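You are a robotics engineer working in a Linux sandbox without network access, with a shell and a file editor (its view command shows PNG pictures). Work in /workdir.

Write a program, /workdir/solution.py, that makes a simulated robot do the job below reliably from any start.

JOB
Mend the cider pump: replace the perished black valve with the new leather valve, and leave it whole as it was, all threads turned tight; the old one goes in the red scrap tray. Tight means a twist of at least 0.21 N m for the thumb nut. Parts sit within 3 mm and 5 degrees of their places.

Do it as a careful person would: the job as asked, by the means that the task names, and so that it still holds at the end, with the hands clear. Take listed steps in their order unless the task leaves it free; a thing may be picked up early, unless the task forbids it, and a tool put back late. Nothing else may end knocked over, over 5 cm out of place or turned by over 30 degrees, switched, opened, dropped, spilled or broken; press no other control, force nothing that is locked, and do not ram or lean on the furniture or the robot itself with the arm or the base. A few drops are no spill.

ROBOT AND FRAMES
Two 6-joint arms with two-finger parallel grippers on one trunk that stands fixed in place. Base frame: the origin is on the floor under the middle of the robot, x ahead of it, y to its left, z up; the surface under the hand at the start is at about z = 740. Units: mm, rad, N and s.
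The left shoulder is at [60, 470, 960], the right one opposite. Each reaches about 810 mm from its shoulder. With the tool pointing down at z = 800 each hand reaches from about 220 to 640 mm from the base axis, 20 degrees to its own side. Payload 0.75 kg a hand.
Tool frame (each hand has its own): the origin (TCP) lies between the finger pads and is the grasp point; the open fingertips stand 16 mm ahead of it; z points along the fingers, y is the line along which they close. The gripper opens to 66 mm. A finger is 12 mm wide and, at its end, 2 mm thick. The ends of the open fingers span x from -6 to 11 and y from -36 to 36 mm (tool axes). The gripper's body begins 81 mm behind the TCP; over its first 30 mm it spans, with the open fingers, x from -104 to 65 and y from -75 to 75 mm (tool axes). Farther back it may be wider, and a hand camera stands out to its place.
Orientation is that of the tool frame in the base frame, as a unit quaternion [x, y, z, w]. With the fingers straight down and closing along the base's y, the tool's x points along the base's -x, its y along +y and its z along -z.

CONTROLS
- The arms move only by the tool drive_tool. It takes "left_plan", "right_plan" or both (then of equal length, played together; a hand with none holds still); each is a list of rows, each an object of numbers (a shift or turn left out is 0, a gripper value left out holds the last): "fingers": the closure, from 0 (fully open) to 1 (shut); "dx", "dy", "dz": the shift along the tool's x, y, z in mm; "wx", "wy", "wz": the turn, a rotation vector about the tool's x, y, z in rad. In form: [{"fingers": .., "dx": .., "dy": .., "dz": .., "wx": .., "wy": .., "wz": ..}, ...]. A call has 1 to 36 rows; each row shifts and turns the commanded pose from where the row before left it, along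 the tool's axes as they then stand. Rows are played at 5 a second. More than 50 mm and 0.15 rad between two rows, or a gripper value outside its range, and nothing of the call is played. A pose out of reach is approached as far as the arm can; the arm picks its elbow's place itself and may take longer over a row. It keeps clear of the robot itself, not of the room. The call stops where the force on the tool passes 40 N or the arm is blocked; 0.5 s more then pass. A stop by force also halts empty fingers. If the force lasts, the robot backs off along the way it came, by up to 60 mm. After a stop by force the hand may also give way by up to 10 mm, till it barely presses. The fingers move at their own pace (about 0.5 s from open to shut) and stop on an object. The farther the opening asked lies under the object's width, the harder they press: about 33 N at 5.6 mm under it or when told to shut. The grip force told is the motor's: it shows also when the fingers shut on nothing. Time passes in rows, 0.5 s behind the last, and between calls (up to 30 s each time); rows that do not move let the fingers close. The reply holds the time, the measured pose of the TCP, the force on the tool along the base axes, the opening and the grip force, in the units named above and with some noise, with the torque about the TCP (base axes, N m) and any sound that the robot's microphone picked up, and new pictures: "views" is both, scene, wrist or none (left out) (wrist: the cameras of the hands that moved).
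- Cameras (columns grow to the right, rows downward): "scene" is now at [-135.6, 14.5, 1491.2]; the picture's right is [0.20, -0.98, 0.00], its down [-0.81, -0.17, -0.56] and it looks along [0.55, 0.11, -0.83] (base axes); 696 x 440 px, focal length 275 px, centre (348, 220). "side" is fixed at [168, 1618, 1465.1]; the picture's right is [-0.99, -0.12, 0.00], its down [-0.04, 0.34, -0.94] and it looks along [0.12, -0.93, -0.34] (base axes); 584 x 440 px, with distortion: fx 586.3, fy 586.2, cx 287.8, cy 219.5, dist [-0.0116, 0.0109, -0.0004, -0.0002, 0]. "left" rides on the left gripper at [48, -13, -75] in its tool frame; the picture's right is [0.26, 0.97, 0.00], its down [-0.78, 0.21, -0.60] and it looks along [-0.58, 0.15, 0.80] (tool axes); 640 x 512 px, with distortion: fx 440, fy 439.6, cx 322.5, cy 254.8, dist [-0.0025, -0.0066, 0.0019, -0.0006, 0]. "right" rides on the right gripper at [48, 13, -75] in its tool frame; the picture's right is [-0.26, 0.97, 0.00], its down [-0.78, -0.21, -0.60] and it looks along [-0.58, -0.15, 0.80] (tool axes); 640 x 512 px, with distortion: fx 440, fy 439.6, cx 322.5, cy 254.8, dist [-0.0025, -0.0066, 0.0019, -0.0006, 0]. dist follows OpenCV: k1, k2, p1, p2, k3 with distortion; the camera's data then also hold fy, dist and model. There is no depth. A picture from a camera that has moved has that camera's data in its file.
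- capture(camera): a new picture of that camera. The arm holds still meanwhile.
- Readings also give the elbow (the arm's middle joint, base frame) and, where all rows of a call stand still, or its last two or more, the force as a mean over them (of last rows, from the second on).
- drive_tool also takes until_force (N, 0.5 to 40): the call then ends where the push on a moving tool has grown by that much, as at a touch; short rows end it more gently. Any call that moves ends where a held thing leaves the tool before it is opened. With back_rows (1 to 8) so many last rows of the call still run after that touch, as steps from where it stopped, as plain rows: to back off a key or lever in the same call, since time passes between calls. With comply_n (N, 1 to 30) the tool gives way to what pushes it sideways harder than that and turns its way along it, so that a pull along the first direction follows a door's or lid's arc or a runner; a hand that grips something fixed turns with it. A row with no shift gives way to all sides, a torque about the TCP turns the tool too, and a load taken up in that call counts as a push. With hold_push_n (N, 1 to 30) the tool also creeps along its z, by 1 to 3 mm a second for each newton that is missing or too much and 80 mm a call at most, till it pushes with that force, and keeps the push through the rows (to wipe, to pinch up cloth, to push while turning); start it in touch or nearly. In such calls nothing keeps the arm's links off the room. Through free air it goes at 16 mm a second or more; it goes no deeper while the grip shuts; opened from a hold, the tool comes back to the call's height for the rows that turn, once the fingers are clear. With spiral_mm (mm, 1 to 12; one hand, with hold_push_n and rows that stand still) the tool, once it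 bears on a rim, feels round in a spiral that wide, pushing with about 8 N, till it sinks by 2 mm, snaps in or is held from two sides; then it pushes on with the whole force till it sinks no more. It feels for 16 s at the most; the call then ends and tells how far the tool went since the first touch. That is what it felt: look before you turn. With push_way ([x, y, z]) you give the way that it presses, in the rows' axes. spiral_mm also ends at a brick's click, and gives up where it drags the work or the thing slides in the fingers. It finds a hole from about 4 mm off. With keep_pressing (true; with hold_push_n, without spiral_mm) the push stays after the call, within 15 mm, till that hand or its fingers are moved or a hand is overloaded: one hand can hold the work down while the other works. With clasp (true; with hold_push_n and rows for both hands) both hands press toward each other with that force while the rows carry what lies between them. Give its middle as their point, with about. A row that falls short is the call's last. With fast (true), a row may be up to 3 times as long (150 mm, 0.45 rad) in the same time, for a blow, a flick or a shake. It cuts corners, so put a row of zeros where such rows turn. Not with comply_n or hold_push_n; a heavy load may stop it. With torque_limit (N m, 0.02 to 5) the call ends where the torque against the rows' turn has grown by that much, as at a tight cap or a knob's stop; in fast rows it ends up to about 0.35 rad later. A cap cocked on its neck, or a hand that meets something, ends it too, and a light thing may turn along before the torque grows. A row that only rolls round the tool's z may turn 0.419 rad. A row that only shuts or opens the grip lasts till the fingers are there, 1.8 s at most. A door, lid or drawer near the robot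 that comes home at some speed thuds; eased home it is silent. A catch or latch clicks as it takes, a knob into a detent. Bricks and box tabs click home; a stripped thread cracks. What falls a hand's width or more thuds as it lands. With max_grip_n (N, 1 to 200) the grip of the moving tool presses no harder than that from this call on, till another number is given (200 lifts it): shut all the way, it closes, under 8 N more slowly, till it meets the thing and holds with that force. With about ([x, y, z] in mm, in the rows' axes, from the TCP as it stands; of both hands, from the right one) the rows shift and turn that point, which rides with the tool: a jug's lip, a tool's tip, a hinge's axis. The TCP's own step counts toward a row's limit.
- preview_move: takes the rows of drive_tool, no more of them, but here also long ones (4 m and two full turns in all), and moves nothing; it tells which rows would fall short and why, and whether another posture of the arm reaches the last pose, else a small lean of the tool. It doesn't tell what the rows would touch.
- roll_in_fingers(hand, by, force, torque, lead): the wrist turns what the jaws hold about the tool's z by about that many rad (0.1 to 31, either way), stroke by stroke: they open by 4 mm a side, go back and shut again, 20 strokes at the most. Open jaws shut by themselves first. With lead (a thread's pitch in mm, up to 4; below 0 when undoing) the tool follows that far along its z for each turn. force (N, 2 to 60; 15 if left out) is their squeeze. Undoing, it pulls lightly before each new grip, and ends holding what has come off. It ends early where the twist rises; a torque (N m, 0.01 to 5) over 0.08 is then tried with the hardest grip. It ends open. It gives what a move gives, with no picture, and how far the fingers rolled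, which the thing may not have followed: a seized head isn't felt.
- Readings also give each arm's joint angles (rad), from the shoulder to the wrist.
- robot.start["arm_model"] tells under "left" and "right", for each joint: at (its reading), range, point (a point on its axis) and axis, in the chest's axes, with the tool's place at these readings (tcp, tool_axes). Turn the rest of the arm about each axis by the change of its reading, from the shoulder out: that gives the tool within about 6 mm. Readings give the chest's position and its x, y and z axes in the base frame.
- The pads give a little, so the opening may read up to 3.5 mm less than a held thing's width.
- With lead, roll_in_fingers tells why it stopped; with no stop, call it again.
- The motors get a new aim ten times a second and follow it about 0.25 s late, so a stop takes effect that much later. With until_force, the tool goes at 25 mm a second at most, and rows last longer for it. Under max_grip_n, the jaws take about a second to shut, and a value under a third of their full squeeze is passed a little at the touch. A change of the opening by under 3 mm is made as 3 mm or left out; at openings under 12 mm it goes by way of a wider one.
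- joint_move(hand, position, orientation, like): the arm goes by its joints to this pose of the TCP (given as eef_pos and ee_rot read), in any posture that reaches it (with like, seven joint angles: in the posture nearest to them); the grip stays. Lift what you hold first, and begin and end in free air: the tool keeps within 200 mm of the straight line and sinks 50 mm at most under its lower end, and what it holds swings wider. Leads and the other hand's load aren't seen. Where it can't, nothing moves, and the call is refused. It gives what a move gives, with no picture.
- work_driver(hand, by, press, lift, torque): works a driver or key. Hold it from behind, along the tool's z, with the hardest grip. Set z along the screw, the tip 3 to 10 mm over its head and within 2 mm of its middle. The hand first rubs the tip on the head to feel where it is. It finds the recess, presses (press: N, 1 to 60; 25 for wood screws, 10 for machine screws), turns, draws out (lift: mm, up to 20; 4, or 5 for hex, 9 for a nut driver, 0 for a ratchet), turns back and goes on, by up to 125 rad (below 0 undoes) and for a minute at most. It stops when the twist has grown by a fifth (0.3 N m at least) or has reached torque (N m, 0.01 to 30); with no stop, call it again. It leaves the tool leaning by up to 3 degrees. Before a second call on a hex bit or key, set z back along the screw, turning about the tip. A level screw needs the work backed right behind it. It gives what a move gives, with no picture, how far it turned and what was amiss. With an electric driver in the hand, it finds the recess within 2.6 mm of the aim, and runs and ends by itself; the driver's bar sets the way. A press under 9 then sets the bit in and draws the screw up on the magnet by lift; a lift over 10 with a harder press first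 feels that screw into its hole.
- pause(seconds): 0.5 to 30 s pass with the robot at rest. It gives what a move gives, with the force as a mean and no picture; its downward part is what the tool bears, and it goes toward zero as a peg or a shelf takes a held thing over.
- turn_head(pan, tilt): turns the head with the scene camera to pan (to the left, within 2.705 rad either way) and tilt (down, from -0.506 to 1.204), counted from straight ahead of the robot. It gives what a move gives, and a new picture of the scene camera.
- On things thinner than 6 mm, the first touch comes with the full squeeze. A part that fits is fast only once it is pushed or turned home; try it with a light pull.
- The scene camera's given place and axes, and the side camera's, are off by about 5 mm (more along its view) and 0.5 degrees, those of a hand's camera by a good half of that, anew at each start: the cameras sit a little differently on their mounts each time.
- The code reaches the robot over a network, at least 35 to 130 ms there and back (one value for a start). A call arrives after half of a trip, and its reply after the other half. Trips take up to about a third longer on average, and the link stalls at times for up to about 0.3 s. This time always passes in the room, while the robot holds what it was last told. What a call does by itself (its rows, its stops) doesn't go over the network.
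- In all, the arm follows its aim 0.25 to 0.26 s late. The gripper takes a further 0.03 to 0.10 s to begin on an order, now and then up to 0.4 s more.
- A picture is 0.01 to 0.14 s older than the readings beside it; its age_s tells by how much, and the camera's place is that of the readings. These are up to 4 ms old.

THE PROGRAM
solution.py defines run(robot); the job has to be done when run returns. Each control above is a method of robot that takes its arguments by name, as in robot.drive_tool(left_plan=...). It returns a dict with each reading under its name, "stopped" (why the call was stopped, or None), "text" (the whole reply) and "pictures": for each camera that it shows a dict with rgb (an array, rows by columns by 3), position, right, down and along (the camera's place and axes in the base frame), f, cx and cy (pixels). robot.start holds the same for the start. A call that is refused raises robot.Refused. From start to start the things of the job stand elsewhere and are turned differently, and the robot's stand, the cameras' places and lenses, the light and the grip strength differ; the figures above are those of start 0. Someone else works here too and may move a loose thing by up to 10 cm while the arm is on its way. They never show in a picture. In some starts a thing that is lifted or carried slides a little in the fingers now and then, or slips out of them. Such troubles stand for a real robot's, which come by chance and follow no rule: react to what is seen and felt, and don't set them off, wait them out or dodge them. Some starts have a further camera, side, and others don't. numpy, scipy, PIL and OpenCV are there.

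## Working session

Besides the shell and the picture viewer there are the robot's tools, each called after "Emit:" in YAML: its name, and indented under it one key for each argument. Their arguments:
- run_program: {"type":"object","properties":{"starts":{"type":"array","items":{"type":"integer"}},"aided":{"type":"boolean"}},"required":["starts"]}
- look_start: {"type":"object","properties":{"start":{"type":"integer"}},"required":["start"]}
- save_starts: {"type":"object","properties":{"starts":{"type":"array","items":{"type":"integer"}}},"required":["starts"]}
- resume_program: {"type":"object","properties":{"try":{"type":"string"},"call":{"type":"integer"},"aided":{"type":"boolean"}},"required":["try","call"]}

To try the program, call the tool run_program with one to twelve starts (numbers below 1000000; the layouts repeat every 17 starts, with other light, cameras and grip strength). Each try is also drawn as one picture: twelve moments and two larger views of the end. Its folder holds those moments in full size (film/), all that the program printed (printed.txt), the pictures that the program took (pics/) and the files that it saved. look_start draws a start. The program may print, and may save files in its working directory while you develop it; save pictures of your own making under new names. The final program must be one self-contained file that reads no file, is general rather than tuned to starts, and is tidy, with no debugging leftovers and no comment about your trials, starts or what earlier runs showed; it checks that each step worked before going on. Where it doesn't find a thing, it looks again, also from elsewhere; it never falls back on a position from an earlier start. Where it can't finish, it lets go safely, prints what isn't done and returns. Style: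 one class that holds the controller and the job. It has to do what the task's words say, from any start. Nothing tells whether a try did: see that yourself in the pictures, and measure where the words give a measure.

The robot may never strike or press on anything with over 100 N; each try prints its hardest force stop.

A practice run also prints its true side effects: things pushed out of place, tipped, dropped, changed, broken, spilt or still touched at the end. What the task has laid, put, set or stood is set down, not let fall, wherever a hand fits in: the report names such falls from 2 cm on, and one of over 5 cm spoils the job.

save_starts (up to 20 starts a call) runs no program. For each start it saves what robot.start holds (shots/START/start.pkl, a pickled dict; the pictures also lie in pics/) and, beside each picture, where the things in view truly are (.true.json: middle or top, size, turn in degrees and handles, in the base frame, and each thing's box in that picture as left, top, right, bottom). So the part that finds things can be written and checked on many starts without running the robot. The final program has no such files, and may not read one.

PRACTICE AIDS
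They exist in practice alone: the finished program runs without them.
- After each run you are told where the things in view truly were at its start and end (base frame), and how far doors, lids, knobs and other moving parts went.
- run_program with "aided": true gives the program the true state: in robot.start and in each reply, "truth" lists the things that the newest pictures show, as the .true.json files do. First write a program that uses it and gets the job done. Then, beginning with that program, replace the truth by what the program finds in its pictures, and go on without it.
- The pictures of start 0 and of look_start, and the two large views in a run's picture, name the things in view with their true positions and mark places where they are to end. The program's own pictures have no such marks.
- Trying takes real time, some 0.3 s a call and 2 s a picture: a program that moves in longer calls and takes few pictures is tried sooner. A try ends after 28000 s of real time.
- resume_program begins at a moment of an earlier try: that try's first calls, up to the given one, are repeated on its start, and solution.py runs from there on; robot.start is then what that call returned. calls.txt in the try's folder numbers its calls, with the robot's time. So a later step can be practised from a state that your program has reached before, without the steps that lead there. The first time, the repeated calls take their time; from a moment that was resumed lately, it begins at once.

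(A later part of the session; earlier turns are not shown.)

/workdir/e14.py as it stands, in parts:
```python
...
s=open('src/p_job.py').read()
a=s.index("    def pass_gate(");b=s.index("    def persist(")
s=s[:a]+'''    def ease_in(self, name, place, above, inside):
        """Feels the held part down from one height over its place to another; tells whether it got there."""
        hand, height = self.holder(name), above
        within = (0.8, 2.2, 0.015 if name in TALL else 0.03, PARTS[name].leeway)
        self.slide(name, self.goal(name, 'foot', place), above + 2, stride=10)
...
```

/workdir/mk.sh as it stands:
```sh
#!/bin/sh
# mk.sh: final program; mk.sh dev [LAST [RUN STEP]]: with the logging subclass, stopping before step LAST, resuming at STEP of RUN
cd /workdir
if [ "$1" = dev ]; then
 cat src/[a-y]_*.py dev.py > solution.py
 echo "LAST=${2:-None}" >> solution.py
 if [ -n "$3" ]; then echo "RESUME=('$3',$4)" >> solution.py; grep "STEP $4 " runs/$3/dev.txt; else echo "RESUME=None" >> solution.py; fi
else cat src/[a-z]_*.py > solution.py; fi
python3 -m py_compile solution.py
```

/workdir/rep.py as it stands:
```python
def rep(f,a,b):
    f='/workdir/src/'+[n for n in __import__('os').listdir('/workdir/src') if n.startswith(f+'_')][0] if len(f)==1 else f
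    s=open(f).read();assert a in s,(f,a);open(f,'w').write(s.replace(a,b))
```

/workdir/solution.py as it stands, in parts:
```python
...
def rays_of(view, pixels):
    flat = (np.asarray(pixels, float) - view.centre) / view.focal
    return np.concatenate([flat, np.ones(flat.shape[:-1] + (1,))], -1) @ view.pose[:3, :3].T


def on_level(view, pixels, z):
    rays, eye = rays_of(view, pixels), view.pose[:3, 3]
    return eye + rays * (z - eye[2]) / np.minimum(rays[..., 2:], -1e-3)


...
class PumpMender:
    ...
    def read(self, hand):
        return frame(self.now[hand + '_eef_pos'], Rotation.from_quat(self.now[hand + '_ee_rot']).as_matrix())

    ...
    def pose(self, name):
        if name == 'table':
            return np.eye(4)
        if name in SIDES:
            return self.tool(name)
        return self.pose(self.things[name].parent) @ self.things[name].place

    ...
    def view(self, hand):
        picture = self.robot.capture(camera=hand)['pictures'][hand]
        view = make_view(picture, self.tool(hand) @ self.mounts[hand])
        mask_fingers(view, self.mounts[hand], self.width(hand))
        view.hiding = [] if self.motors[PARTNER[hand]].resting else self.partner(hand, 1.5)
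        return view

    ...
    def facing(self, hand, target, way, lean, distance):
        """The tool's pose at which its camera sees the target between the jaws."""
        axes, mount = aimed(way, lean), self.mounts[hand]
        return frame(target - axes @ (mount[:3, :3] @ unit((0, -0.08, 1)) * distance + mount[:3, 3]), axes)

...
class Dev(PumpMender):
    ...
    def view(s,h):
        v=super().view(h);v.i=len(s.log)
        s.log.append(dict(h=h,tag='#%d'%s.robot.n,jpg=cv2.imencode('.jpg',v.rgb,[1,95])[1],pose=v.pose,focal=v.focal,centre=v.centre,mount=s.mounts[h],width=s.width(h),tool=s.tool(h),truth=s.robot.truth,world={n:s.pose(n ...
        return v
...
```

```bash
cd /workdir && python3 - <<'EOF'
from rep import rep
rep('n','''        tools = [self.facing(hand, target, share * radial, lean, distance)
                 for lean, share in product(leans + (-0.3, -0.55) * (int(target[0]) < 320), (0.5, 0, 1))]
''','''        tools = [self.facing(hand, target, share * radial, lean, distance)
                 for lean, share in product(leans + BACK_LEANS if target[0] < 320 else leans, (0.5, 0, 1))]
''')
rep('m','''STROKE_LEANS = (0.0,''','''BACK_LEANS = (-0.3, -0.55)
STROKE_LEANS = (0.0,''')
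EOF
cat src/a_geom.py src/e_arm.py src/z_run.py; sed -n 40,52p src/c_parts.py; sh mk.sh; awk 'length>120{print FILENAME": "FNR}' solution.py; grep -n "open(\|pickle\|print(" solution.py; grep -n "^class " solution.py; python3 -m pyflakes solution.py 2>&1 | head
```

```text
from contextlib import suppress
from functools import partial
from itertools import compress, product, takewhile
from types import SimpleNamespace as Record

import cv2
import numpy as np
from scipy.optimize import least_squares
from scipy.spatial.transform import Rotation

# ---------------------------------------------------------------- geometry

TABLE = 740.0
BENCH = ((200.0, 620.0), (-560.0, 560.0))  # the x and y of the table that the hands can get at
UP = np.array([0.0, 0.0, 1.0])


def turn(vector):
    return Rotation.from_rotvec(np.array(vector, float)).as_matrix()


def turn_of(matrix):
    return Rotation.from_matrix(matrix[:3, :3]).as_rotvec()


def frame(position=(0, 0, 0), rotation=None):
    pose = np.eye(4)
    pose[:3, 3] = position
    if rotation is not None:
        pose[:3, :3] = rotation
    return pose


def inverse(pose):
    return frame(-pose[:3, :3].T @ pose[:3, 3], pose[:3, :3].T)


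def apply(pose, points):
    return np.asarray(points, float) @ pose[:3, :3].T + pose[:3, 3]


def unit(vector):
    vector = np.asarray(vector, float)
    return vector / (np.linalg.norm(vector, axis=-1, keepdims=True) + 1e-12)


def wrap(angle):
    return (angle + np.pi) % (2 * np.pi) - np.pi


def heading(vector):
    return float(np.arctan2(vector[1], vector[0]))


def level(angle):
    return np.array([np.cos(angle), np.sin(angle), 0.0])


def aligning(a, b):
    """The least rotation that takes direction a to direction b."""
    axis = np.cross(unit(a), unit(b))
    return turn(unit(axis) * np.arctan2(np.linalg.norm(axis), unit(a) @ unit(b)))


def nudged(pose, step, pivot):
    """The pose shifted by step[:3] and turned by step[3:] about the pivot, in the outer axes."""
    rotation = turn(step[3:])
    return frame(pivot + step[:3] + rotation @ (pose[:3, 3] - pivot), rotation @ pose[:3, :3])


def gap(pose, goal, point):
    """The shift of a point that rides with the pose, and the turn, that lead to the goal."""
    return np.r_[apply(goal, point) - apply(pose, point), turn_of(goal @ inverse(pose))]


def tilt_of(pose):
    return float(np.arccos(np.clip(pose[2, 2], -1, 1)))


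def leaned(pose, tilt, height):
    """The pose swung about the point at a height on its axis till that has the tilt."""
    axis = UP * np.cos(tilt) + level(heading(pose[:3, 2])) * np.sin(tilt)
    return nudged(pose, np.r_[0, 0, 0, turn_of(aligning(pose[:3, 2], axis))], apply(pose, UP * height))


def standing(x, y, z, yaw=0.0):
    return frame((x, y, z), turn(UP * yaw))


def backed(tool, back=0.0, up=0.0):
    """The tool's pose drawn back along its fingers and raised."""
    return frame(UP * up - tool[:3, 2] * back) @ tool


# ---------------------------------------------------------------- the arms

DOWN = np.diag([-1.0, 1.0, -1.0])
MOVING = [0, 1, 3, 4, 5, 6]


def aimed(way, lean):
    """The tool's axes when it leans from straight down toward the heading way, the jaws closing level."""
    return turn(UP * way) @ turn((0, -lean, 0)) @ DOWN


def make_arm(model, chest):
    """The six moving joints of an arm, as they stand at the model's readings, in the base frame."""
    points = apply(chest, np.array(model['point'])[MOVING])
    return Record(at=np.array(model['at'])[MOVING], limits=np.array(model['range'])[MOVING], points=points,
                  axes=unit(np.array(model['axis'])[MOVING] @ chest[:3, :3].T), shoulder=points[1],
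                  tool=chest @ frame(model['tcp'], Rotation.from_matrix(np.array(model['tool_axes']).T).as_matrix()))


def forward(arm, joints):
    """The tool's pose, the joints' points, and how the TCP shifts and the tool turns with each joint."""
    total, points, axes = np.eye(4), [], []
    turns = Rotation.from_rotvec(arm.axes * (joints - arm.at)[:, None]).as_matrix()
    for point, axis, rotation in zip(arm.points, arm.axes, turns):
        points.append(apply(total, point))
        axes.append(total[:3, :3] @ axis)
        total = total @ frame(point - rotation @ point, rotation)
    tool = total @ arm.tool
    return tool, np.array(points), np.hstack([np.cross(axes, tool[:3, 3] - points), axes]).T


def angle_about(axis, a, b):
    return np.arctan2(axis @ np.cross(a, b), a @ b - (a @ axis) * (b @ axis))


def solve(arm, pose):
    """The joints for a pose, elbow up and wrist bent forward; None if it is out of reach."""
    shoulder, elbow, wrist = arm.points[1], arm.points[2], arm.points[4]
    goal = apply(pose @ inverse(arm.tool), wrist) - shoulder
    upper, fore = elbow - shoulder, wrist - elbow
    cosine = (goal @ goal - upper @ upper - fore @ fore) / (2 * np.linalg.norm(upper) * np.linalg.norm(fore))
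    if abs(cosine) >= 1:
        return None
    change = np.zeros(6)
    change[2] = np.arccos(cosine) - angle_about(arm.axes[2], upper, fore)
    change[0] = angle_about(arm.axes[0], wrist - shoulder, goal)
    change[1] = angle_about(arm.axes[1], upper + turn(arm.axes[2] * change[2]) @ fore,
                            turn(-arm.axes[0] * change[0]) @ goal)
    rest = (turn(arm.axes[0] * change[0]) @ turn(arm.axes[1] * (change[1] + change[2]))).T
    rest = rest @ pose[:3, :3] @ arm.tool[:3, :3].T
    along, pointing = unit(fore), arm.tool[:3, 2]
    change[4] = np.arccos(np.clip(along @ rest @ pointing, -1, 1)) - angle_about(arm.axes[4], along, pointing)
    change[3] = angle_about(arm.axes[3], pointing, rest @ pointing)
    rest = (turn(arm.axes[3] * change[3]) @ turn(arm.axes[4] * change[4])).T @ rest
    change[5] = angle_about(arm.axes[5], arm.tool[:3, 0], rest @ arm.tool[:3, 0])
    return wrap(arm.at + change)


def ease(arm, joints):
    """How far (rad) the joints are from their stops, a straight elbow and a straight wrist."""
    if joints is None:
        return -1.0
    return min(np.min(joints - arm.limits[:, 0]), np.min(arm.limits[:, 1] - joints),
               joints[2] - 0.27, joints[4] - 0.2)


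# The tool truly lies off its reading by offsets of the joints, of the arm's stand and of the tool's flange.
ERROR_SPREAD = np.r_[[0.007] * 3, [0.035] * 3, [0.003] * 12, [5.0] * 3, [0.01] * 3, [1.5] * 3, [0.006] * 3]
ERROR_REST = np.r_[[0.7] * 3, [0.004] * 3]


def carried(offset):
    """How a small shift and turn of a body at one point shows at another point, offset from it."""
    link = np.eye(6)
    link[:3, 3:] = np.cross(np.eye(3), offset).T
    return link


def error_terms(arm, joints):
    tool, _, slopes = forward(arm, joints)
    return np.hstack([slopes, slopes * np.sin(joints), slopes * np.cos(joints),
                      carried(tool[:3, 3] - arm.shoulder), np.kron(np.eye(2), tool[:3, :3])])


# A joint trails its aim by a sag, plus its play in the way that it goes, plus a jerk of chance (rad).
# The terms of that lag are, in sixes: an offset of the commanded pose; and for each joint a passing offset,
# its sag per N m of the arm's weight and of a load, its least play, and its further play per N m.
LAG_MEAN = np.ravel([[0] * 6, [0] * 6, (0, 3.2, 1.5, 7, 2, 0), (0, 3, 3.9, 15.4, 9.2, 0), (2.7, 3, 1, 4, 4, 2.5),
                     (0, 1.8, 1.7, 0, 0, 0)]) / 1000
LAG_SPREAD = np.ravel([(4000, 4000, 7000, 14, 14, 10), [2.5] * 6, (0, 0.8, 1, 4, 4, 0), (0, 0.7, 1, 3.3, 2.3, 0),
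                       (0.7, 2, 1.5, 1, 1, 0.8), (0, 0.4, 0.5, 0, 0, 0)]) / 1000
JERK = np.array([0.002, 0.003, 0.003, 0.0025, 0.003, 0.003])
JOINT_SETS = np.array([[number >> joint & 1 for joint in range(6)] for number in range(1, 64)], bool)


def torques(arm, joints, pull):
    """What each joint bears of the arm's own weight, and of an upward pull of the hand with that force."""
    tool, points, slopes = forward(arm, joints)
    elbow, wrist, hand, tip = (np.cross(slopes[3:].T, spot - points)[:, 2] / 1000
                               for spot in (points[2], points[4], apply(tool, UP * -110), tool[:3, 3]))
    return 6.9 * elbow * (np.arange(6) < 2) + 2.9 * wrist + 8.8 * hand, pull * tip


def reserve(arm, joints, pull):
    """How much more torque (N m) the shoulder could give while the hand pulls upward with that force."""
    weight, load = torques(arm, joints, pull)
    return 10.3 - abs(weight[1] + 0.77 * load[1])


def lag_terms(arm, joints, pivot, pull):
    """How the sag and the play of each joint depend on the terms, while the hand pulls upward with that force."""
    tool, _, slopes = forward(arm, joints)
    weight, load = torques(arm, joints, pull)
    offset = np.linalg.solve(slopes, carried(tool[:3, 3] - pivot))
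    return (np.hstack([offset, np.eye(6), np.diag(weight), np.diag(load), np.zeros((6, 12))]),
            np.hstack([np.zeros((6, 24)), np.eye(6), np.diag(np.abs(weight + 0.66 * load))]))


def forget(motors, first, kept):
    """Keeps only a share of what is known about six terms of the lag."""
    keep = np.ones(len(LAG_MEAN))
    keep[first:first + 6] = kept
    motors.lag = LAG_MEAN + keep * (motors.lag - LAG_MEAN)
    motors.doubt = motors.doubt * np.outer(keep, keep) + np.diag((1 - keep ** 2) * LAG_SPREAD ** 2)


def between(poses, step, angle):
    """The poses with so many more between them that no piece is longer than the step and the angle."""
    dense = poses[:1]
    for a, b in zip(poses, poses[1:]):
        shift, twist = b[:3, 3] - a[:3, 3], turn_of(inverse(a) @ b)
        count = int(max(1, np.ceil(np.linalg.norm(shift) / step), np.ceil(np.linalg.norm(twist) / angle)))
        dense += [frame(a[:3, 3] + shift * share, a[:3, :3] @ turn(twist * share))
                  for share in np.arange(1, count + 1) / count]
    return dense


def paced(arm, path, pace):
    """The joint path cut into rows of about pace mm, shorter at both ends."""
    tools = [forward(arm, joints)[0] for joints in path]
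    lengths = [max(np.linalg.norm(b[:3, 3] - a[:3, 3]), min(300, 9 * pace) * np.linalg.norm(turn_of(inverse(a) @ b)))
               for a, b in zip(tools, tools[1:])]
    along = np.cumsum([0] + lengths) + np.arange(len(path)) * 1e-6
    rows = np.arange(int(along[-1] / pace + 2.5))
    marks = np.cumsum(np.minimum(np.minimum(rows + 1, len(rows) - rows), 2.5))
    return np.column_stack([np.interp(marks / marks[-1] * along[-1], along, column) for column in np.array(path).T])


def rows_through(poses):
    steps = [inverse(a) @ b for a, b in zip(poses, poses[1:])]
    return [dict(zip(('dx', 'dy', 'dz', 'wx', 'wy', 'wz'), map(float, np.r_[step[:3, 3], turn_of(step)])))
            for step in steps]


def best_step(slopes, error):
    """The joint step that best takes out the error, sparing joints since each one that moves also jerks."""
    best = (np.inf, None)
    for chosen in JOINT_SETS:
        step = np.zeros(6)
        part = slopes[:, chosen]
        step[chosen] = np.linalg.solve(part.T @ part + np.eye(chosen.sum()) / 0.05 ** 2, part.T @ error)
        cost = np.sum((slopes @ step - error) ** 2) + np.sum((part * JERK[chosen]) ** 2)
        if cost < best[0]:
            best = (cost, step)
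    return best[1]


def run(robot):
    PumpMender(robot).mend()
    It is gripped with the pad point (tool axes) on its axis at height, from jaws opened to opening, which then
    read within widths. The tool has one of the leans, comes in from the standoff, and frees the part by a lift.
    On the way to its seat it passes gates: heights at which it starts, is through and stops, and the part to follow.
    After a fall it may lie at one of the tilts in rests, and is then gripped at the height of its waist."""
    points = skin(solids, 9.0)
    return Record(solids=solids, skin=points, radius=np.hypot(*points.T[:2]).max(), top=points[:, 2].max(),
                  quality=quality, colour=colour, yaws=yaws, leeway=leeway, weight=weight, rests=rests, **grip)


NUT_GRIP = dict(pad=(0, 0, 8), height=12, opening=38, widths=(22, 30), leans=(0, 0.2, 0.4, 0.55), lift=20,
                standoff=32, rests=(0.91, np.pi / 2, np.pi), waist=12)
VALVE_GRIP = dict(pad=(2, 0, 12), height=13, opening=40, widths=(18, 27), leans=(0.6, 0.75, 0.9, 0.3, 0), lift=32,
                  standoff=50, gates=[(15, 7, 1, 'foot')], rests=(np.pi,), waist=2)
2038:                print(f'A hand could not be cleared: {trouble}')
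2045:                print('Done:', steps.pop(0)[0])
2047:            print(f'Stopped, as {trouble}. Not done:', '; '.join(step[0] for step in steps))
901:class PumpMender:
python3.13: No module named pyflakes
```

```bash
cd /workdir && (OMP_NUM_THREADS=1 timeout 400 python3 mock.py 10 > /tmp/m1.txt 2>&1 & OMP_NUM_THREADS=1 timeout 400 python3 mock.py 3 > /tmp/m7.txt 2>&1; wait; tail -n 3 /tmp/m1.txt /tmp/m7.txt)
```

```text
==> /tmp/m1.txt <==
10 [357. -36.] -87 OK sim 1160 cpu 84 views 149 roll 1.1/0.00 >(445,160) >(445,-400) plu:r1.0 m1.0 >(285,-440) bar:l1.2 m1.0 >(285,200) gua:r0.8 m1.0 >(317,-240) old:r0.6 m1.0 new:l0.6 m1.0 eye1.3/0.4+2.4/0.0 gua:r0.8 m1.0 eye-2.0/0.0+-2.4/0.4 slide!-2/-0 bar:l1.2 m1.0 eye0.9/0.5+2.4/0.4 plu:r1.0 m1.0 eye-1.1/0.4+-2.2/0.4 sec:r0.0 m1.0 fir:l0.0 m1.0

==> /tmp/m7.txt <==
3 [403. -72.] -61 OK sim 1168 cpu 96 views 154 rolr 1.1/0.00 >(285,-200) >(445,-440) plu:r1.0 m1.0 >(285,-440) bar:r0.9 m1.0 >(285,-320) gua:r0.9 m0.9 >(285,120) old:r0.6 m1.0 new:l0.6 m1.0 >(381,120) new:r0.6 m0.7 eye-1.3/0.4+-2.2/0.4 gua:r0.9 m0.9 eye-1.5/0.0+-2.2/0.4 bar:r0.9 m1.0 eye-2.2/0.4+-0.7/0.4 slide!-2/-2 plu:r1.0 m1.0 eye-2.0/0.4+-0.9/0.5 sec:r0.0 m1.0 fir:r0.0 m1.0
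```

```bash
cd /workdir && sh mk.sh && python3 - <<'EOF'
import ast,re
src=open('solution.py').read();t=ast.parse(src)
names=[]
for n in ast.walk(t):
    if isinstance(n,ast.FunctionDef): names.append(n.name)
for n in t.body:
    if isinstance(n,ast.Assign):
        for x in ast.walk(n.targets[0]):
            if isinstance(x,ast.Name): names.append(x.id)
    if isinstance(n,(ast.Import,ast.ImportFrom)):
        names+= [a.asname or a.name for a in n.names]
print([n for n in set(names) if len(re.findall(r'\b%s\b'%n,src))<2])
print([l for l in src.split('\n') if re.search(r'#.*(start \d|trial|run \d|debug|earlier)',l)])
EOF
head -5 solution.py; rm -rf src_c15; cp -r src src_c15
```

```text
['__init__', 'on_level']
[]
from contextlib import suppress
from functools import partial
from itertools import compress, product, takewhile
from types import SimpleNamespace as Record
```

```bash
cd /workdir && python3 - <<'EOF'
from rep import rep
rep('d','''def on_level(view, pixels, z):
    rays, eye = rays_of(view, pixels), view.pose[:3, 3]
    return eye + rays * (z - eye[2]) / np.minimum(rays[..., 2:], -1e-3)


''','')
rep('a','''from contextlib import suppress
''','''"""Mends the cider pump: takes it apart, swaps the valve, and puts it together again with both nuts tight.

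The parts are found by fitting their outlines to the hand cameras' pictures. Lengths are in mm, angles in rad."""
from contextlib import suppress
''')
EOF
sh mk.sh && awk 'length>120{print FILENAME": "FNR}' solution.py; python3 -c "
import importlib.util as u;s=u.spec_from_file_location('s','/workdir/solution.py');m=u.module_from_spec(s);s.loader.exec_module(m);print(m.run)"; rm -rf src_c15; cp -r src src_c15; md5sum solution.py
```

```text
<function run at 0x7f992b0e3060>
b0bdfae6cf0f26037a7bb70f35887950  solution.py
```

Emit:
run_program:
  starts: [224,225,226,227,228,229,230,231,232,233,234,235]
  aided: false

```text
start 224: the program ran to its end; ended at 1580 s after 1021 calls; force stops 0; side effects: none; picture: runs/047_start224/film.png
truly, at the start (base frame, mm): cider pump foot middle [403.0, -72.0, 822.0], turned -60.0 degrees; new leather valve middle [453.0, 282.0, 753.0], turned -88.0 degrees; copper barrel middle [403.0, -72.0, 836.0], turned -61.0 degrees; pump plunger middle [403.0, -72.0, 875.0], turned -60.0 degrees; pump head middle [387.0, -81.0, 899.0], turned -60.0 degrees; thumb nut middle [374.0, -22.0, 905.0], turned -60.0 degrees; thumb nut middle [432.0, -123.0, 905.0], turned -60.0 degrees; plunger grip middle [403.0, -72.0, 946.0], turned -60.0 degrees; red scrap tray top [457.0, -309.0, 744.0], turned -90.0 degrees; red scrap tray middle [457.0, -309.0, 752.0], turned -90.0 degrees; white spares dish middle [453.0, 282.0, 746.0], turned -88.0 degrees
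truly, at the end (base frame, mm): cider pump foot middle [402.0, -72.0, 822.0], turned -60.0 degrees; new leather valve middle [403.0, -72.0, 791.0], turned 120.0 degrees; copper barrel middle [403.0, -71.0, 836.0], turned -16.0 degrees; pump plunger middle [403.0, -72.0, 876.0], turned -57.0 degrees; pump head middle [387.0, -81.0, 899.0], turned -60.0 degrees; thumb nut middle [373.0, -22.0, 905.0], turned -83.0 degrees; thumb nut middle [431.0, -122.0, 905.0], turned 96.0 degrees; plunger grip middle [404.0, -72.0, 946.0], turned -56.0 degrees; perished black valve middle [460.0, -307.0, 753.0], turned -134.0 degrees; red scrap tray top [458.0, -309.0, 744.0], turned -90.0 degrees; red scrap tray middle [458.0, -309.0, 752.0], turned -90.0 degrees; white spares dish middle [453.0, 282.0, 746.0], turned -88.0 degrees
Done: find the parts
Done: take off the first nut
Done: take off the second nut
Done: lift out the plunger with the head
Done: lift off the barrel
Done: take out the valve guard
Done: lay the old valve in the scrap tray
Done: seat the new valve
Done: put back the valve guard
Done: put back the barrel
Done: put back the plunger with the head
Done: start the second nut on its rod
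Done: start the first nut on its rod
Done: run the first nut down
Done: tighten the second nut
Done: tighten the first nut
Done: check that the second nut is still tight
Done: check that the old valve lies in the tray

start 225: the program ran to its end; ended at 1439 s after 1013 calls; force stops 0; side effects: none; picture: runs/047_start225/film.png
truly, at the start (base frame, mm): cider pump foot middle [393.0, 75.0, 822.0], turned -79.0 degrees; new leather valve middle [500.0, 340.0, 753.0], turned -90.0 degrees; copper barrel middle [394.0, 75.0, 836.0], turned -79.0 degrees; pump plunger middle [394.0, 75.0, 875.0], turned -79.0 degrees; pump head middle [376.0, 71.0, 899.0], turned -79.0 degrees; thumb nut middle [382.0, 132.0, 905.0], turned -79.0 degrees; thumb nut middle [405.0, 18.0, 905.0], turned -79.0 degrees; plunger grip middle [394.0, 75.0, 946.0], turned -79.0 degrees; red scrap tray top [558.0, -254.0, 744.0], turned -86.0 degrees; white spares dish middle [500.0, 340.0, 746.0], turned -90.0 degrees
truly, at the end (base frame, mm): cider pump foot middle [389.0, 72.0, 822.0], turned -81.0 degrees; new leather valve middle [391.0, 72.0, 791.0], turned -140.0 degrees; copper barrel middle [389.0, 73.0, 836.0], turned -169.0 degrees; pump plunger middle [390.0, 73.0, 876.0], turned -81.0 degrees; pump head middle [372.0, 69.0, 899.0], turned -81.0 degrees; thumb nut middle [380.0, 129.0, 906.0], turned -86.0 degrees; thumb nut middle [398.0, 15.0, 905.0], turned 114.0 degrees; plunger grip middle [390.0, 72.0, 946.0], turned -82.0 degrees; perished black valve middle [562.0, -253.0, 753.0], turned -138.0 degrees; red scrap tray top [558.0, -254.0, 744.0], turned -86.0 degrees; white spares dish middle [500.0, 340.0, 746.0], turned -90.0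 degrees; red scrap tray middle [558.0, -254.0, 752.0], turned -86.0 degrees
Done: find the parts
Done: take off the first nut
Done: take off the second nut
Done: lift out the plunger with the head
Done: lift off the barrel
Done: take out the valve guard
Done: lay the old valve in the scrap tray
Done: seat the new valve
Done: put back the valve guard
Done: put back the barrel
Done: put back the plunger with the head
Done: start the second nut on its rod
Done: start the first nut on its rod
Done: run the first nut down
Done: tighten the second nut
Done: tighten the first nut
Done: check that the second nut is still tight
Done: check that the old valve lies in the tray

start 226: the program ran to its end; ended at 676 s after 192 calls; force stops 0; side effects: none; picture: runs/047_start226/film.png
truly, at the start (base frame, mm): cider pump foot middle [375.0, 69.0, 822.0], turned -59.0 degrees; new leather valve middle [405.0, 363.0, 753.0], turned -94.0 degrees; copper barrel middle [375.0, 69.0, 836.0], turned -59.0 degrees; pump plunger middle [375.0, 69.0, 875.0], turned -59.0 degrees; pump head middle [359.0, 60.0, 899.0], turned -59.0 degrees; thumb nut middle [345.0, 119.0, 905.0], turned -59.0 degrees; thumb nut middle [405.0, 19.0, 905.0], turned -59.0 degrees; plunger grip middle [375.0, 69.0, 946.0], turned -59.0 degrees; red scrap tray top [439.0, -249.0, 744.0], turned -77.0 degrees; white spares dish middle [405.0, 363.0, 746.0], turned -94.0 degrees; red scrap tray middle [439.0, -249.0, 752.0], turned -77.0 degrees; pump leaflet middle [661.0, 80.0, 873.0], turned -97.0 degrees
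truly, at the end (base frame, mm): cider pump foot middle [375.0, 69.0, 822.0], turned -59.0 degrees; new leather valve middle [405.0, 363.0, 753.0], turned -94.0 degrees; copper barrel middle [375.0, 69.0, 836.0], turned -59.0 degrees; pump plunger middle [375.0, 69.0, 875.0], turned -59.0 degrees; pump head middle [359.0, 60.0, 899.0], turned -59.0 degrees; thumb nut middle [169.0, 48.0, 753.0], turned 178.0 degrees; thumb nut middle [405.0, 19.0, 905.0], turned -59.0 degrees; plunger grip middle [375.0, 69.0, 946.0], turned -59.0 degrees; red scrap tray top [439.0, -249.0, 744.0], turned -77.0 degrees; white spares dish middle [405.0, 363.0, 746.0], turned -94.0 degrees; red scrap tray middle [439.0, -249.0, 752.0], turned -77.0 degrees
Done: find the parts
Stopped, as I cannot find the first nut. Not done: take off the first nut; take off the second nut; lift out the plunger with the head; lift off the barrel; take out the valve guard; lay the old valve in the scrap tray; seat the new valve; put back the valve guard; put back the barrel; put back the plunger with the head; start the second nut on its rod; start the first nut on its rod; run the first nut down; tighten the second nut; tighten the first nut; check that the second nut is still tight; check that the old valve lies in the tray

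start 227: the program ran to its end; ended at 1574 s after 1064 calls; force stops 0; side effects: none; picture: runs/047_start227/film.png
truly, at the start (base frame, mm): cider pump foot middle [405.0, 74.0, 822.0], turned -64.0 degrees; new leather valve middle [454.0, 334.0, 753.0], turned -85.0 degrees; copper barrel middle [405.0, 74.0, 836.0], turned -64.0 degrees; pump plunger middle [405.0, 74.0, 875.0], turned -64.0 degrees; pump head middle [389.0, 66.0, 899.0], turned -64.0 degrees; thumb nut middle [380.0, 126.0, 905.0], turned -64.0 degrees; thumb nut middle [430.0, 21.0, 905.0], turned -64.0 degrees; plunger grip middle [405.0, 73.0, 946.0], turned -64.0 degrees; red scrap tray top [502.0, -308.0, 744.0], turned -109.0 degrees; white spares dish middle [454.0, 334.0, 746.0], turned -85.0 degrees
truly, at the end (base frame, mm): cider pump foot middle [405.0, 73.0, 822.0], turned -64.0 degrees; new leather valve middle [404.0, 74.0, 791.0], turned -117.0 degrees; copper barrel middle [405.0, 72.0, 836.0], turned -69.0 degrees; pump plunger middle [406.0, 73.0, 875.0], turned -62.0 degrees; pump head middle [389.0, 64.0, 899.0], turned -64.0 degrees; thumb nut middle [379.0, 125.0, 905.0], turned 170.0 degrees; thumb nut middle [430.0, 20.0, 905.0], turned -87.0 degrees; plunger grip middle [406.0, 73.0, 946.0], turned -62.0 degrees; perished black valve middle [503.0, -308.0, 753.0], turned -146.0 degrees; red scrap tray top [502.0, -308.0, 744.0], turned -109.0 degrees; white spares dish middle [454.0, 334.0, 746.0], turned -85.0 degrees; red scrap tray middle [502.0, -308.0, 752.0], turned -109.0 degrees
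Done: find the parts
Done: take off the first nut
Done: take off the second nut
Done: lift out the plunger with the head
Done: lift off the barrel
Done: take out the valve guard
Done: lay the old valve in the scrap tray
Done: seat the new valve
Done: put back the valve guard
Done: put back the barrel
Done: put back the plunger with the head
Done: start the second nut on its rod
Done: start the first nut on its rod
Done: run the first nut down
Done: tighten the second nut
Done: tighten the first nut
Done: check that the second nut is still tight
Done: check that the old valve lies in the tray

start 228: the program ran to its end; ended at 1453 s after 1010 calls; force stops 0; side effects: none; picture: runs/047_start228/film.png
truly, at the start (base frame, mm): cider pump foot middle [376.0, 72.0, 822.0], turned -129.0 degrees; new leather valve middle [500.0, 440.0, 753.0], turned -90.0 degrees; copper barrel middle [376.0, 72.0, 836.0], turned -129.0 degrees; pump plunger middle [376.0, 72.0, 875.0], turned -129.0 degrees; pump head middle [362.0, 83.0, 899.0], turned -129.0 degrees; thumb nut middle [412.0, 117.0, 905.0], turned -129.0 degrees; thumb nut middle [340.0, 27.0, 905.0], turned -129.0 degrees; plunger grip middle [376.0, 72.0, 946.0], turned -129.0 degrees; red scrap tray top [558.0, -157.0, 744.0], turned -91.0 degrees; red scrap tray middle [558.0, -157.0, 752.0], turned -91.0 degrees
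truly, at the end (base frame, mm): cider pump foot middle [375.0, 74.0, 822.0], turned -127.0 degrees; new leather valve middle [375.0, 73.0, 791.0], turned -172.0 degrees; copper barrel middle [376.0, 73.0, 836.0], turned -128.0 degrees; pump plunger middle [375.0, 73.0, 876.0], turned -126.0 degrees; pump head middle [360.0, 84.0, 899.0], turned -127.0 degrees; thumb nut middle [410.0, 121.0, 906.0], turned 8.0 degrees; thumb nut middle [340.0, 28.0, 905.0], turned -50.0 degrees; plunger grip middle [375.0, 72.0, 946.0], turned -126.0 degrees; perished black valve middle [558.0, -156.0, 753.0], turned -168.0 degrees; red scrap tray top [559.0, -157.0, 744.0], turned -91.0 degrees; white spares dish middle [500.0, 440.0, 746.0], turned -90.0 degrees
Done: find the parts
Done: take off the first nut
Done: take off the second nut
Done: lift out the plunger with the head
Done: lift off the barrel
Done: take out the valve guard
Done: lay the old valve in the scrap tray
Done: seat the new valve
Done: put back the valve guard
Done: put back the barrel
Done: put back the plunger with the head
Done: start the second nut on its rod
Done: start the first nut on its rod
Done: run the first nut down
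Done: tighten the second nut
Done: tighten the first nut
Done: check that the second nut is still tight
Done: check that the old valve lies in the tray

start 229: the program ran to its end; ended at 2093 s after 1654 calls; force stops 0; side effects: none; picture: runs/047_start229/film.png
truly, at the start (base frame, mm): cider pump foot middle [413.0, 61.0, 822.0], turned -77.0 degrees; new leather valve middle [501.0, 333.0, 753.0], turned -93.0 degrees; copper barrel middle [413.0, 61.0, 836.0], turned -77.0 degrees; pump plunger middle [413.0, 61.0, 875.0], turned -77.0 degrees; pump head middle [395.0, 57.0, 899.0], turned -77.0 degrees; thumb nut middle [399.0, 117.0, 905.0], turned -77.0 degrees; thumb nut middle [426.0, 4.0, 905.0], turned -77.0 degrees; plunger grip middle [413.0, 61.0, 946.0], turned -77.0 degrees; red scrap tray top [588.0, -258.0, 744.0], turned -75.0 degrees; white spares dish middle [501.0, 333.0, 746.0], turned -93.0 degrees
truly, at the end (base frame, mm): cider pump foot middle [414.0, 62.0, 822.0], turned -77.0 degrees; new leather valve middle [415.0, 62.0, 791.0], turned -138.0 degrees; copper barrel middle [415.0, 61.0, 836.0], turned -78.0 degrees; pump plunger middle [415.0, 60.0, 876.0], turned -76.0 degrees; pump head middle [397.0, 57.0, 899.0], turned -77.0 degrees; thumb nut middle [401.0, 118.0, 906.0], turned -116.0 degrees; thumb nut middle [427.0, 5.0, 905.0], turned -153.0 degrees; plunger grip middle [415.0, 60.0, 946.0], turned -76.0 degrees; perished black valve middle [591.0, -257.0, 753.0], turned -128.0 degrees; red scrap tray top [588.0, -258.0, 744.0], turned -75.0 degrees; white spares dish middle [501.0, 333.0, 746.0], turned -93.0 degrees; red scrap tray middle [588.0, -258.0, 752.0], turned -75.0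 degrees
Done: find the parts
Done: take off the first nut
Done: take off the second nut
Done: lift out the plunger with the head
Done: lift off the barrel
Done: take out the valve guard
Done: lay the old valve in the scrap tray
Done: seat the new valve
Done: put back the valve guard
Done: put back the barrel
Done: put back the plunger with the head
Done: start the second nut on its rod
Done: start the first nut on its rod
Done: run the first nut down
Done: tighten the second nut
Done: tighten the first nut
Done: check that the second nut is still tight
Done: check that the old valve lies in the tray

start 230: the program ran to its end; ended at 1533 s after 1077 calls; force stops 0; side effects: none; picture: runs/047_start230/film.png
truly, at the start (base frame, mm): cider pump foot middle [377.0, 117.0, 822.0], turned -83.0 degrees; new leather valve middle [450.0, 490.0, 753.0], turned -90.0 degrees; copper barrel middle [377.0, 117.0, 836.0], turned -83.0 degrees; pump plunger middle [377.0, 117.0, 875.0], turned -83.0 degrees; pump head middle [359.0, 115.0, 899.0], turned -83.0 degrees; thumb nut middle [371.0, 174.0, 905.0], turned -83.0 degrees; thumb nut middle [384.0, 59.0, 905.0], turned -83.0 degrees; plunger grip middle [377.0, 117.0, 946.0], turned -83.0 degrees; red scrap tray top [514.0, -104.0, 744.0], turned -76.0 degrees; red scrap tray middle [514.0, -104.0, 752.0], turned -76.0 degrees
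truly, at the end (base frame, mm): cider pump foot middle [375.0, 117.0, 822.0], turned -84.0 degrees; copper barrel middle [375.0, 117.0, 836.0], turned -96.0 degrees; pump plunger middle [376.0, 117.0, 876.0], turned -93.0 degrees; pump head middle [357.0, 114.0, 899.0], turned -84.0 degrees; thumb nut middle [369.0, 174.0, 905.0], turned 142.0 degrees; thumb nut middle [382.0, 59.0, 905.0], turned -78.0 degrees; plunger grip middle [376.0, 116.0, 946.0], turned -93.0 degrees; perished black valve middle [515.0, -100.0, 753.0], turned 106.0 degrees; red scrap tray top [514.0, -104.0, 744.0], turned -76.0 degrees; white spares dish middle [450.0, 490.0, 746.0], turned -90.0 degrees
truly, parts that move: brown carton back bottom flap turns from 90 (shut) to 0 (open) degrees: 0 at the start, 0 to 0 on the way, 0 at the end
Done: find the parts
Done: take off the first nut
Done: take off the second nut
Done: lift out the plunger with the head
Done: lift off the barrel
Done: take out the valve guard
Done: lay the old valve in the scrap tray
Done: seat the new valve
Done: put back the valve guard
Done: put back the barrel
Done: put back the plunger with the head
Done: start the second nut on its rod
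Done: start the first nut on its rod
Done: run the first nut down
Done: tighten the second nut
Done: tighten the first nut
Done: check that the second nut is still tight
Done: check that the old valve lies in the tray

start 231: the program ran to its end; ended at 1460 s after 949 calls; force stops 0; side effects: none; picture: runs/047_start231/film.png
truly, at the start (base frame, mm): cider pump foot middle [357.0, -36.0, 822.0], turned -87.0 degrees; new leather valve middle [450.0, 340.0, 753.0], turned -90.0 degrees; copper barrel middle [357.0, -36.0, 836.0], turned -87.0 degrees; pump plunger middle [357.0, -36.0, 875.0], turned -87.0 degrees; pump head middle [339.0, -37.0, 899.0], turned -87.0 degrees; thumb nut middle [354.0, 22.0, 905.0], turned -87.0 degrees; thumb nut middle [360.0, -93.0, 905.0], turned -87.0 degrees; plunger grip middle [357.0, -35.0, 946.0], turned -87.0 degrees; red scrap tray top [471.0, -245.0, 744.0], turned -84.0 degrees; red scrap tray middle [471.0, -245.0, 752.0], turned -84.0 degrees
truly, at the end (base frame, mm): cider pump foot middle [358.0, -36.0, 822.0], turned -86.0 degrees; new leather valve middle [359.0, -35.0, 791.0], turned -148.0 degrees; copper barrel middle [360.0, -36.0, 836.0], turned -86.0 degrees; pump plunger middle [359.0, -37.0, 876.0], turned -89.0 degrees; pump head middle [341.0, -37.0, 899.0], turned -86.0 degrees; thumb nut middle [355.0, 22.0, 906.0], turned -87.0 degrees; thumb nut middle [362.0, -94.0, 905.0], turned -66.0 degrees; plunger grip middle [359.0, -37.0, 946.0], turned -88.0 degrees; perished black valve middle [472.0, -242.0, 753.0], turned -142.0 degrees; red scrap tray top [471.0, -245.0, 744.0], turned -84.0 degrees; white spares dish middle [450.0, 340.0, 746.0], turned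 -90.0 degrees; red scrap tray middle [471.0, -245.0, 752.0], turned -84.0 degrees
Done: find the parts
Done: take off the first nut
Done: take off the second nut
Done: lift out the plunger with the head
Done: lift off the barrel
Done: take out the valve guard
Done: lay the old valve in the scrap tray
Done: seat the new valve
Done: put back the valve guard
Done: put back the barrel
Done: put back the plunger with the head
Done: start the second nut on its rod
Done: start the first nut on its rod
Done: run the first nut down
Done: tighten the second nut
Done: tighten the first nut
Done: check that the second nut is still tight
Done: check that the old valve lies in the tray

start 232: the program ran to its end; ended at 1501 s after 1070 calls; force stops 0; side effects: none; picture: runs/047_start232/film.png
truly, at the start (base frame, mm): cider pump foot middle [388.0, 95.0, 822.0], turned -73.0 degrees; new leather valve middle [451.0, 299.0, 753.0], turned -91.0 degrees; copper barrel middle [388.0, 95.0, 836.0], turned -73.0 degrees; pump plunger middle [388.0, 95.0, 875.0], turned -73.0 degrees; pump head middle [370.0, 90.0, 899.0], turned -73.0 degrees; thumb nut middle [371.0, 151.0, 905.0], turned -73.0 degrees; thumb nut middle [404.0, 40.0, 905.0], turned -73.0 degrees; plunger grip middle [388.0, 95.0, 946.0], turned -73.0 degrees; red scrap tray top [538.0, -303.0, 744.0], turned -123.0 degrees; white spares dish middle [451.0, 299.0, 746.0], turned -91.0 degrees
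truly, at the end (base frame, mm): cider pump foot middle [386.0, 92.0, 822.0], turned -72.0 degrees; new leather valve middle [388.0, 92.0, 791.0], turned -127.0 degrees; copper barrel middle [387.0, 93.0, 836.0], turned 176.0 degrees; pump plunger middle [388.0, 93.0, 876.0], turned -73.0 degrees; pump head middle [370.0, 86.0, 899.0], turned -72.0 degrees; thumb nut middle [368.0, 147.0, 906.0], turned 155.0 degrees; thumb nut middle [405.0, 37.0, 905.0], turned -9.0 degrees; plunger grip middle [388.0, 92.0, 946.0], turned -73.0 degrees; perished black valve middle [545.0, -299.0, 753.0], turned -153.0 degrees; red scrap tray top [538.0, -303.0, 744.0], turned -123.0 degrees; white spares dish middle [451.0, 299.0, 746.0], turned -91.0 degrees; red scrap tray middle [538.0, -303.0, 752.0], turned -123.0 degrees
Done: find the parts
Done: take off the first nut
Done: take off the second nut
Done: lift out the plunger with the head
Done: lift off the barrel
Done: take out the valve guard
Done: lay the old valve in the scrap tray
Done: seat the new valve
Done: put back the valve guard
Done: put back the barrel
Done: put back the plunger with the head
Done: start the second nut on its rod
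Done: start the first nut on its rod
Done: run the first nut down
Done: tighten the second nut
Done: tighten the first nut
Done: check that the second nut is still tight
Done: check that the old valve lies in the tray

start 233: the program ran to its end; ended at 1426 s after 967 calls; force stops 0; side effects: none; picture: runs/047_start233/film.png
truly, at the start (base frame, mm): cider pump foot middle [378.0, 32.0, 822.0], turned -63.0 degrees; new leather valve middle [404.0, 249.0, 753.0], turned -88.0 degrees; copper barrel middle [378.0, 32.0, 836.0], turned -63.0 degrees; pump plunger middle [378.0, 32.0, 875.0], turned -63.0 degrees; pump head middle [362.0, 24.0, 899.0], turned -63.0 degrees; thumb nut middle [351.0, 83.0, 905.0], turned -63.0 degrees; thumb nut middle [405.0, -20.0, 905.0], turned -63.0 degrees; plunger grip middle [378.0, 32.0, 946.0], turned -63.0 degrees; red scrap tray top [462.0, -322.0, 744.0], turned -92.0 degrees; white spares dish middle [404.0, 249.0, 746.0], turned -88.0 degrees; red scrap tray middle [462.0, -322.0, 752.0], turned -92.0 degrees; pump leaflet middle [635.0, 45.0, 873.0], turned -85.0 degrees
truly, at the end (base frame, mm): cider pump foot middle [379.0, 31.0, 822.0], turned -63.0 degrees; new leather valve middle [379.0, 32.0, 791.0], turned -124.0 degrees; copper barrel middle [380.0, 31.0, 836.0], turned -62.0 degrees; pump plunger middle [380.0, 30.0, 876.0], turned -62.0 degrees; pump head middle [363.0, 22.0, 899.0], turned -63.0 degrees; thumb nut middle [353.0, 82.0, 906.0], turned -74.0 degrees; thumb nut middle [405.0, -21.0, 905.0], turned 63.0 degrees; plunger grip middle [380.0, 30.0, 946.0], turned -62.0 degrees; perished black valve middle [465.0, -320.0, 753.0], turned -143.0 degrees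; red scrap tray top [463.0, -322.0, 744.0], turned -92.0 degrees; red scrap tray middle [463.0, -322.0, 752.0], turned -92.0 degrees; white spares dish middle [404.0, 249.0, 746.0], turned -88.0 degrees
Done: find the parts
Done: take off the first nut
Done: take off the second nut
Done: lift out the plunger with the head
Done: lift off the barrel
Done: take out the valve guard
Done: lay the old valve in the scrap tray
Done: seat the new valve
Done: put back the valve guard
Done: put back the barrel
Done: put back the plunger with the head
Done: start the second nut on its rod
Done: start the first nut on its rod
Done: run the first nut down
Done: tighten the second nut
Done: tighten the first nut
Done: check that the second nut is still tight
Done: check that the old valve lies in the tray

start 234: the program ran to its end; ended at 1710 s after 1104 calls; force stops 1, the hardest at 53 N; side effects: none; picture: runs/047_start234/film.png
truly, at the start (base frame, mm): cider pump foot middle [419.0, -34.0, 822.0], turned -44.0 degrees; new leather valve middle [453.0, 219.0, 753.0], turned -93.0 degrees; copper barrel middle [419.0, -34.0, 836.0], turned -44.0 degrees; pump plunger middle [419.0, -34.0, 875.0], turned -44.0 degrees; pump head middle [406.0, -47.0, 899.0], turned -44.0 degrees; thumb nut middle [377.0, 6.0, 905.0], turned -44.0 degrees; thumb nut middle [461.0, -74.0, 905.0], turned -44.0 degrees; plunger grip middle [419.0, -34.0, 946.0], turned -44.0 degrees; red scrap tray top [502.0, -371.0, 744.0], turned -98.0 degrees; white spares dish middle [453.0, 219.0, 746.0], turned -93.0 degrees; red scrap tray middle [502.0, -371.0, 752.0], turned -98.0 degrees
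truly, at the end (base frame, mm): cider pump foot middle [420.0, -34.0, 822.0], turned -45.0 degrees; new leather valve middle [421.0, -34.0, 791.0], turned -120.0 degrees; copper barrel middle [421.0, -33.0, 836.0], turned -46.0 degrees; pump plunger middle [422.0, -34.0, 876.0], turned -41.0 degrees; pump head middle [408.0, -47.0, 899.0], turned -45.0 degrees; thumb nut middle [379.0, 7.0, 906.0], turned 166.0 degrees; thumb nut middle [461.0, -75.0, 905.0], turned 48.0 degrees; plunger grip middle [422.0, -34.0, 946.0], turned -41.0 degrees; perished black valve middle [505.0, -372.0, 753.0], turned -105.0 degrees; red scrap tray top [502.0, -371.0, 744.0], turned -98.0 degrees; red scrap tray middle [502.0, -371.0, 752.0], turned -98.0 degrees; white spares dish middle [453.0, 219.0, 746.0], turned -93.0 degrees; striped shirt middle [621.0, 496.0, 770.0], its own corners (two of the hem, then the upper outer ends) [[633.0, 464.0, 749.0], [640.0, 490.0, 741.0], [708.0, 554.0, 741.0], [522.0, 469.0, 742.0]], the middle of its top edge [605.0, 540.0, 742.0], 21% lying open
Done: find the parts
Done: take off the first nut
Done: take off the second nut
Done: lift out the plunger with the head
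Done: lift off the barrel
Done: take out the valve guard
Done: lay the old valve in the scrap tray
Done: seat the new valve
Done: put back the valve guard
Done: put back the barrel
Done: put back the plunger with the head
Done: start the second nut on its rod
Done: start the first nut on its rod
Done: run the first nut down
Done: tighten the second nut
Done: tighten the first nut
Done: check that the second nut is still tight
Done: check that the old valve lies in the tray

start 235: the program ran to its end; ended at 1616 s after 1151 calls; force stops 0; side effects: none; picture: runs/047_start235/film.png
truly, at the start (base frame, mm): cider pump foot middle [407.0, 73.0, 822.0], turned -70.0 degrees; new leather valve middle [500.0, 340.0, 753.0], turned -90.0 degrees; copper barrel middle [407.0, 73.0, 836.0], turned -70.0 degrees; pump plunger middle [407.0, 73.0, 875.0], turned -70.0 degrees; pump head middle [390.0, 67.0, 899.0], turned -70.0 degrees; thumb nut middle [387.0, 127.0, 905.0], turned -70.0 degrees; thumb nut middle [428.0, 19.0, 905.0], turned -70.0 degrees; plunger grip middle [407.0, 73.0, 946.0], turned -70.0 degrees; red scrap tray top [547.0, -224.0, 744.0], turned -66.0 degrees
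truly, at the end (base frame, mm): cider pump foot middle [407.0, 70.0, 822.0], turned -70.0 degrees; new leather valve middle [406.0, 70.0, 791.0], turned -125.0 degrees; copper barrel middle [407.0, 69.0, 836.0], turned -67.0 degrees; pump plunger middle [407.0, 69.0, 876.0], turned -69.0 degrees; pump head middle [390.0, 63.0, 899.0], turned -70.0 degrees; thumb nut middle [387.0, 124.0, 905.0], turned -133.0 degrees; thumb nut middle [427.0, 15.0, 905.0], turned 175.0 degrees; plunger grip middle [407.0, 69.0, 946.0], turned -69.0 degrees; perished black valve middle [548.0, -222.0, 753.0], turned -129.0 degrees; red scrap tray top [547.0, -224.0, 744.0], turned -66.0 degrees; white spares dish middle [500.0, 340.0, 746.0], turned -90.0 degrees; red scrap tray middle [547.0, -224.0, 752.0], turned -66.0 degrees
Done: find the parts
Done: take off the first nut
Done: take off the second nut
Done: lift out the plunger with the head
Done: lift off the barrel
Done: take out the valve guard
Done: lay the old valve in the scrap tray
Done: seat the new valve
Done: put back the valve guard
Done: put back the barrel
Done: put back the plunger with the head
Done: start the second nut on its rod
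Done: start the first nut on its rod
Done: run the first nut down
Done: tighten the second nut
Done: tighten the first nut
Done: check that the second nut is still tight
Done: check that the old valve lies in the tray
```

```bash
cd /workdir; ls runs/047_start226 runs/047_start226/pics | head -80; sed -n '118,145p' runs/047_start226/calls.txt | cut -c1-220; echo; grep -n -i "stop\|force" runs/047_start234/calls.txt | grep -v torque | head -10 | cut -c1-250
```

```text
runs/047_start226:
calls.txt
film
film.png
pics
printed.txt
solution.py

runs/047_start226/pics:
000_left.json
000_left.png
000_right.json
000_right.png
000_scene.json
000_scene.png
000_side.json
000_side.png
004_left.json
004_left.png
007_left.json
007_left.png
011_right.json
011_right.png
014_right.json
014_right.png
018_left.json
018_left.png
020_left.json
020_left.png
023_left.json
023_left.png
027_right.json
027_right.png
032_left.json
032_left.png
035_left.json
035_left.png
061_left.json
061_left.png
088_left.json
088_left.png
111_left.json
111_left.png
132_left.json
132_left.png
145_left.json
145_left.png
150_left.json
150_left.png
153_left.json
153_left.png
156_left.json
156_left.png
158_left.json
158_left.png
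168_left.json
168_left.png
170_left.json
170_left.png
173_left.json
173_left.png
176_left.json
176_left.png
179_left.json
179_left.png
181_left.json
181_left.png
185_right.json
185_right.png
188_right.json
188_right.png
192_left.json
192_left.png
195_left.json
195_left.png
198_right.json
198_right.png
201_right.json
201_right.png
204_left.json
118 220.8 s drive_tool
119 222.0 s drive_tool
120 224.2 s drive_tool
121 224.3 s capture
122 226.6 s drive_tool
123 226.7 s capture
124 228.6 s drive_tool
125 231.9 s drive_tool
126 232.1 s capture
127 234.1 s drive_tool
128 234.2 s capture
129 236.3 s drive_tool
130 237.1 s drive_tool
131 238.1 s drive_tool
132 239.2 s drive_tool
133 240.6 s drive_tool
134 242.2 s drive_tool
135 243.2 s drive_tool
136 246.6 s drive_tool
137 246.8 s capture
138 249.2 s drive_tool
139 249.3 s capture
140 251.8 s drive_tool
141 251.9 s capture
142 273.7 s drive_tool
143 273.8 s capture
144 297.3 s drive_tool
145 297.4 s capture
```

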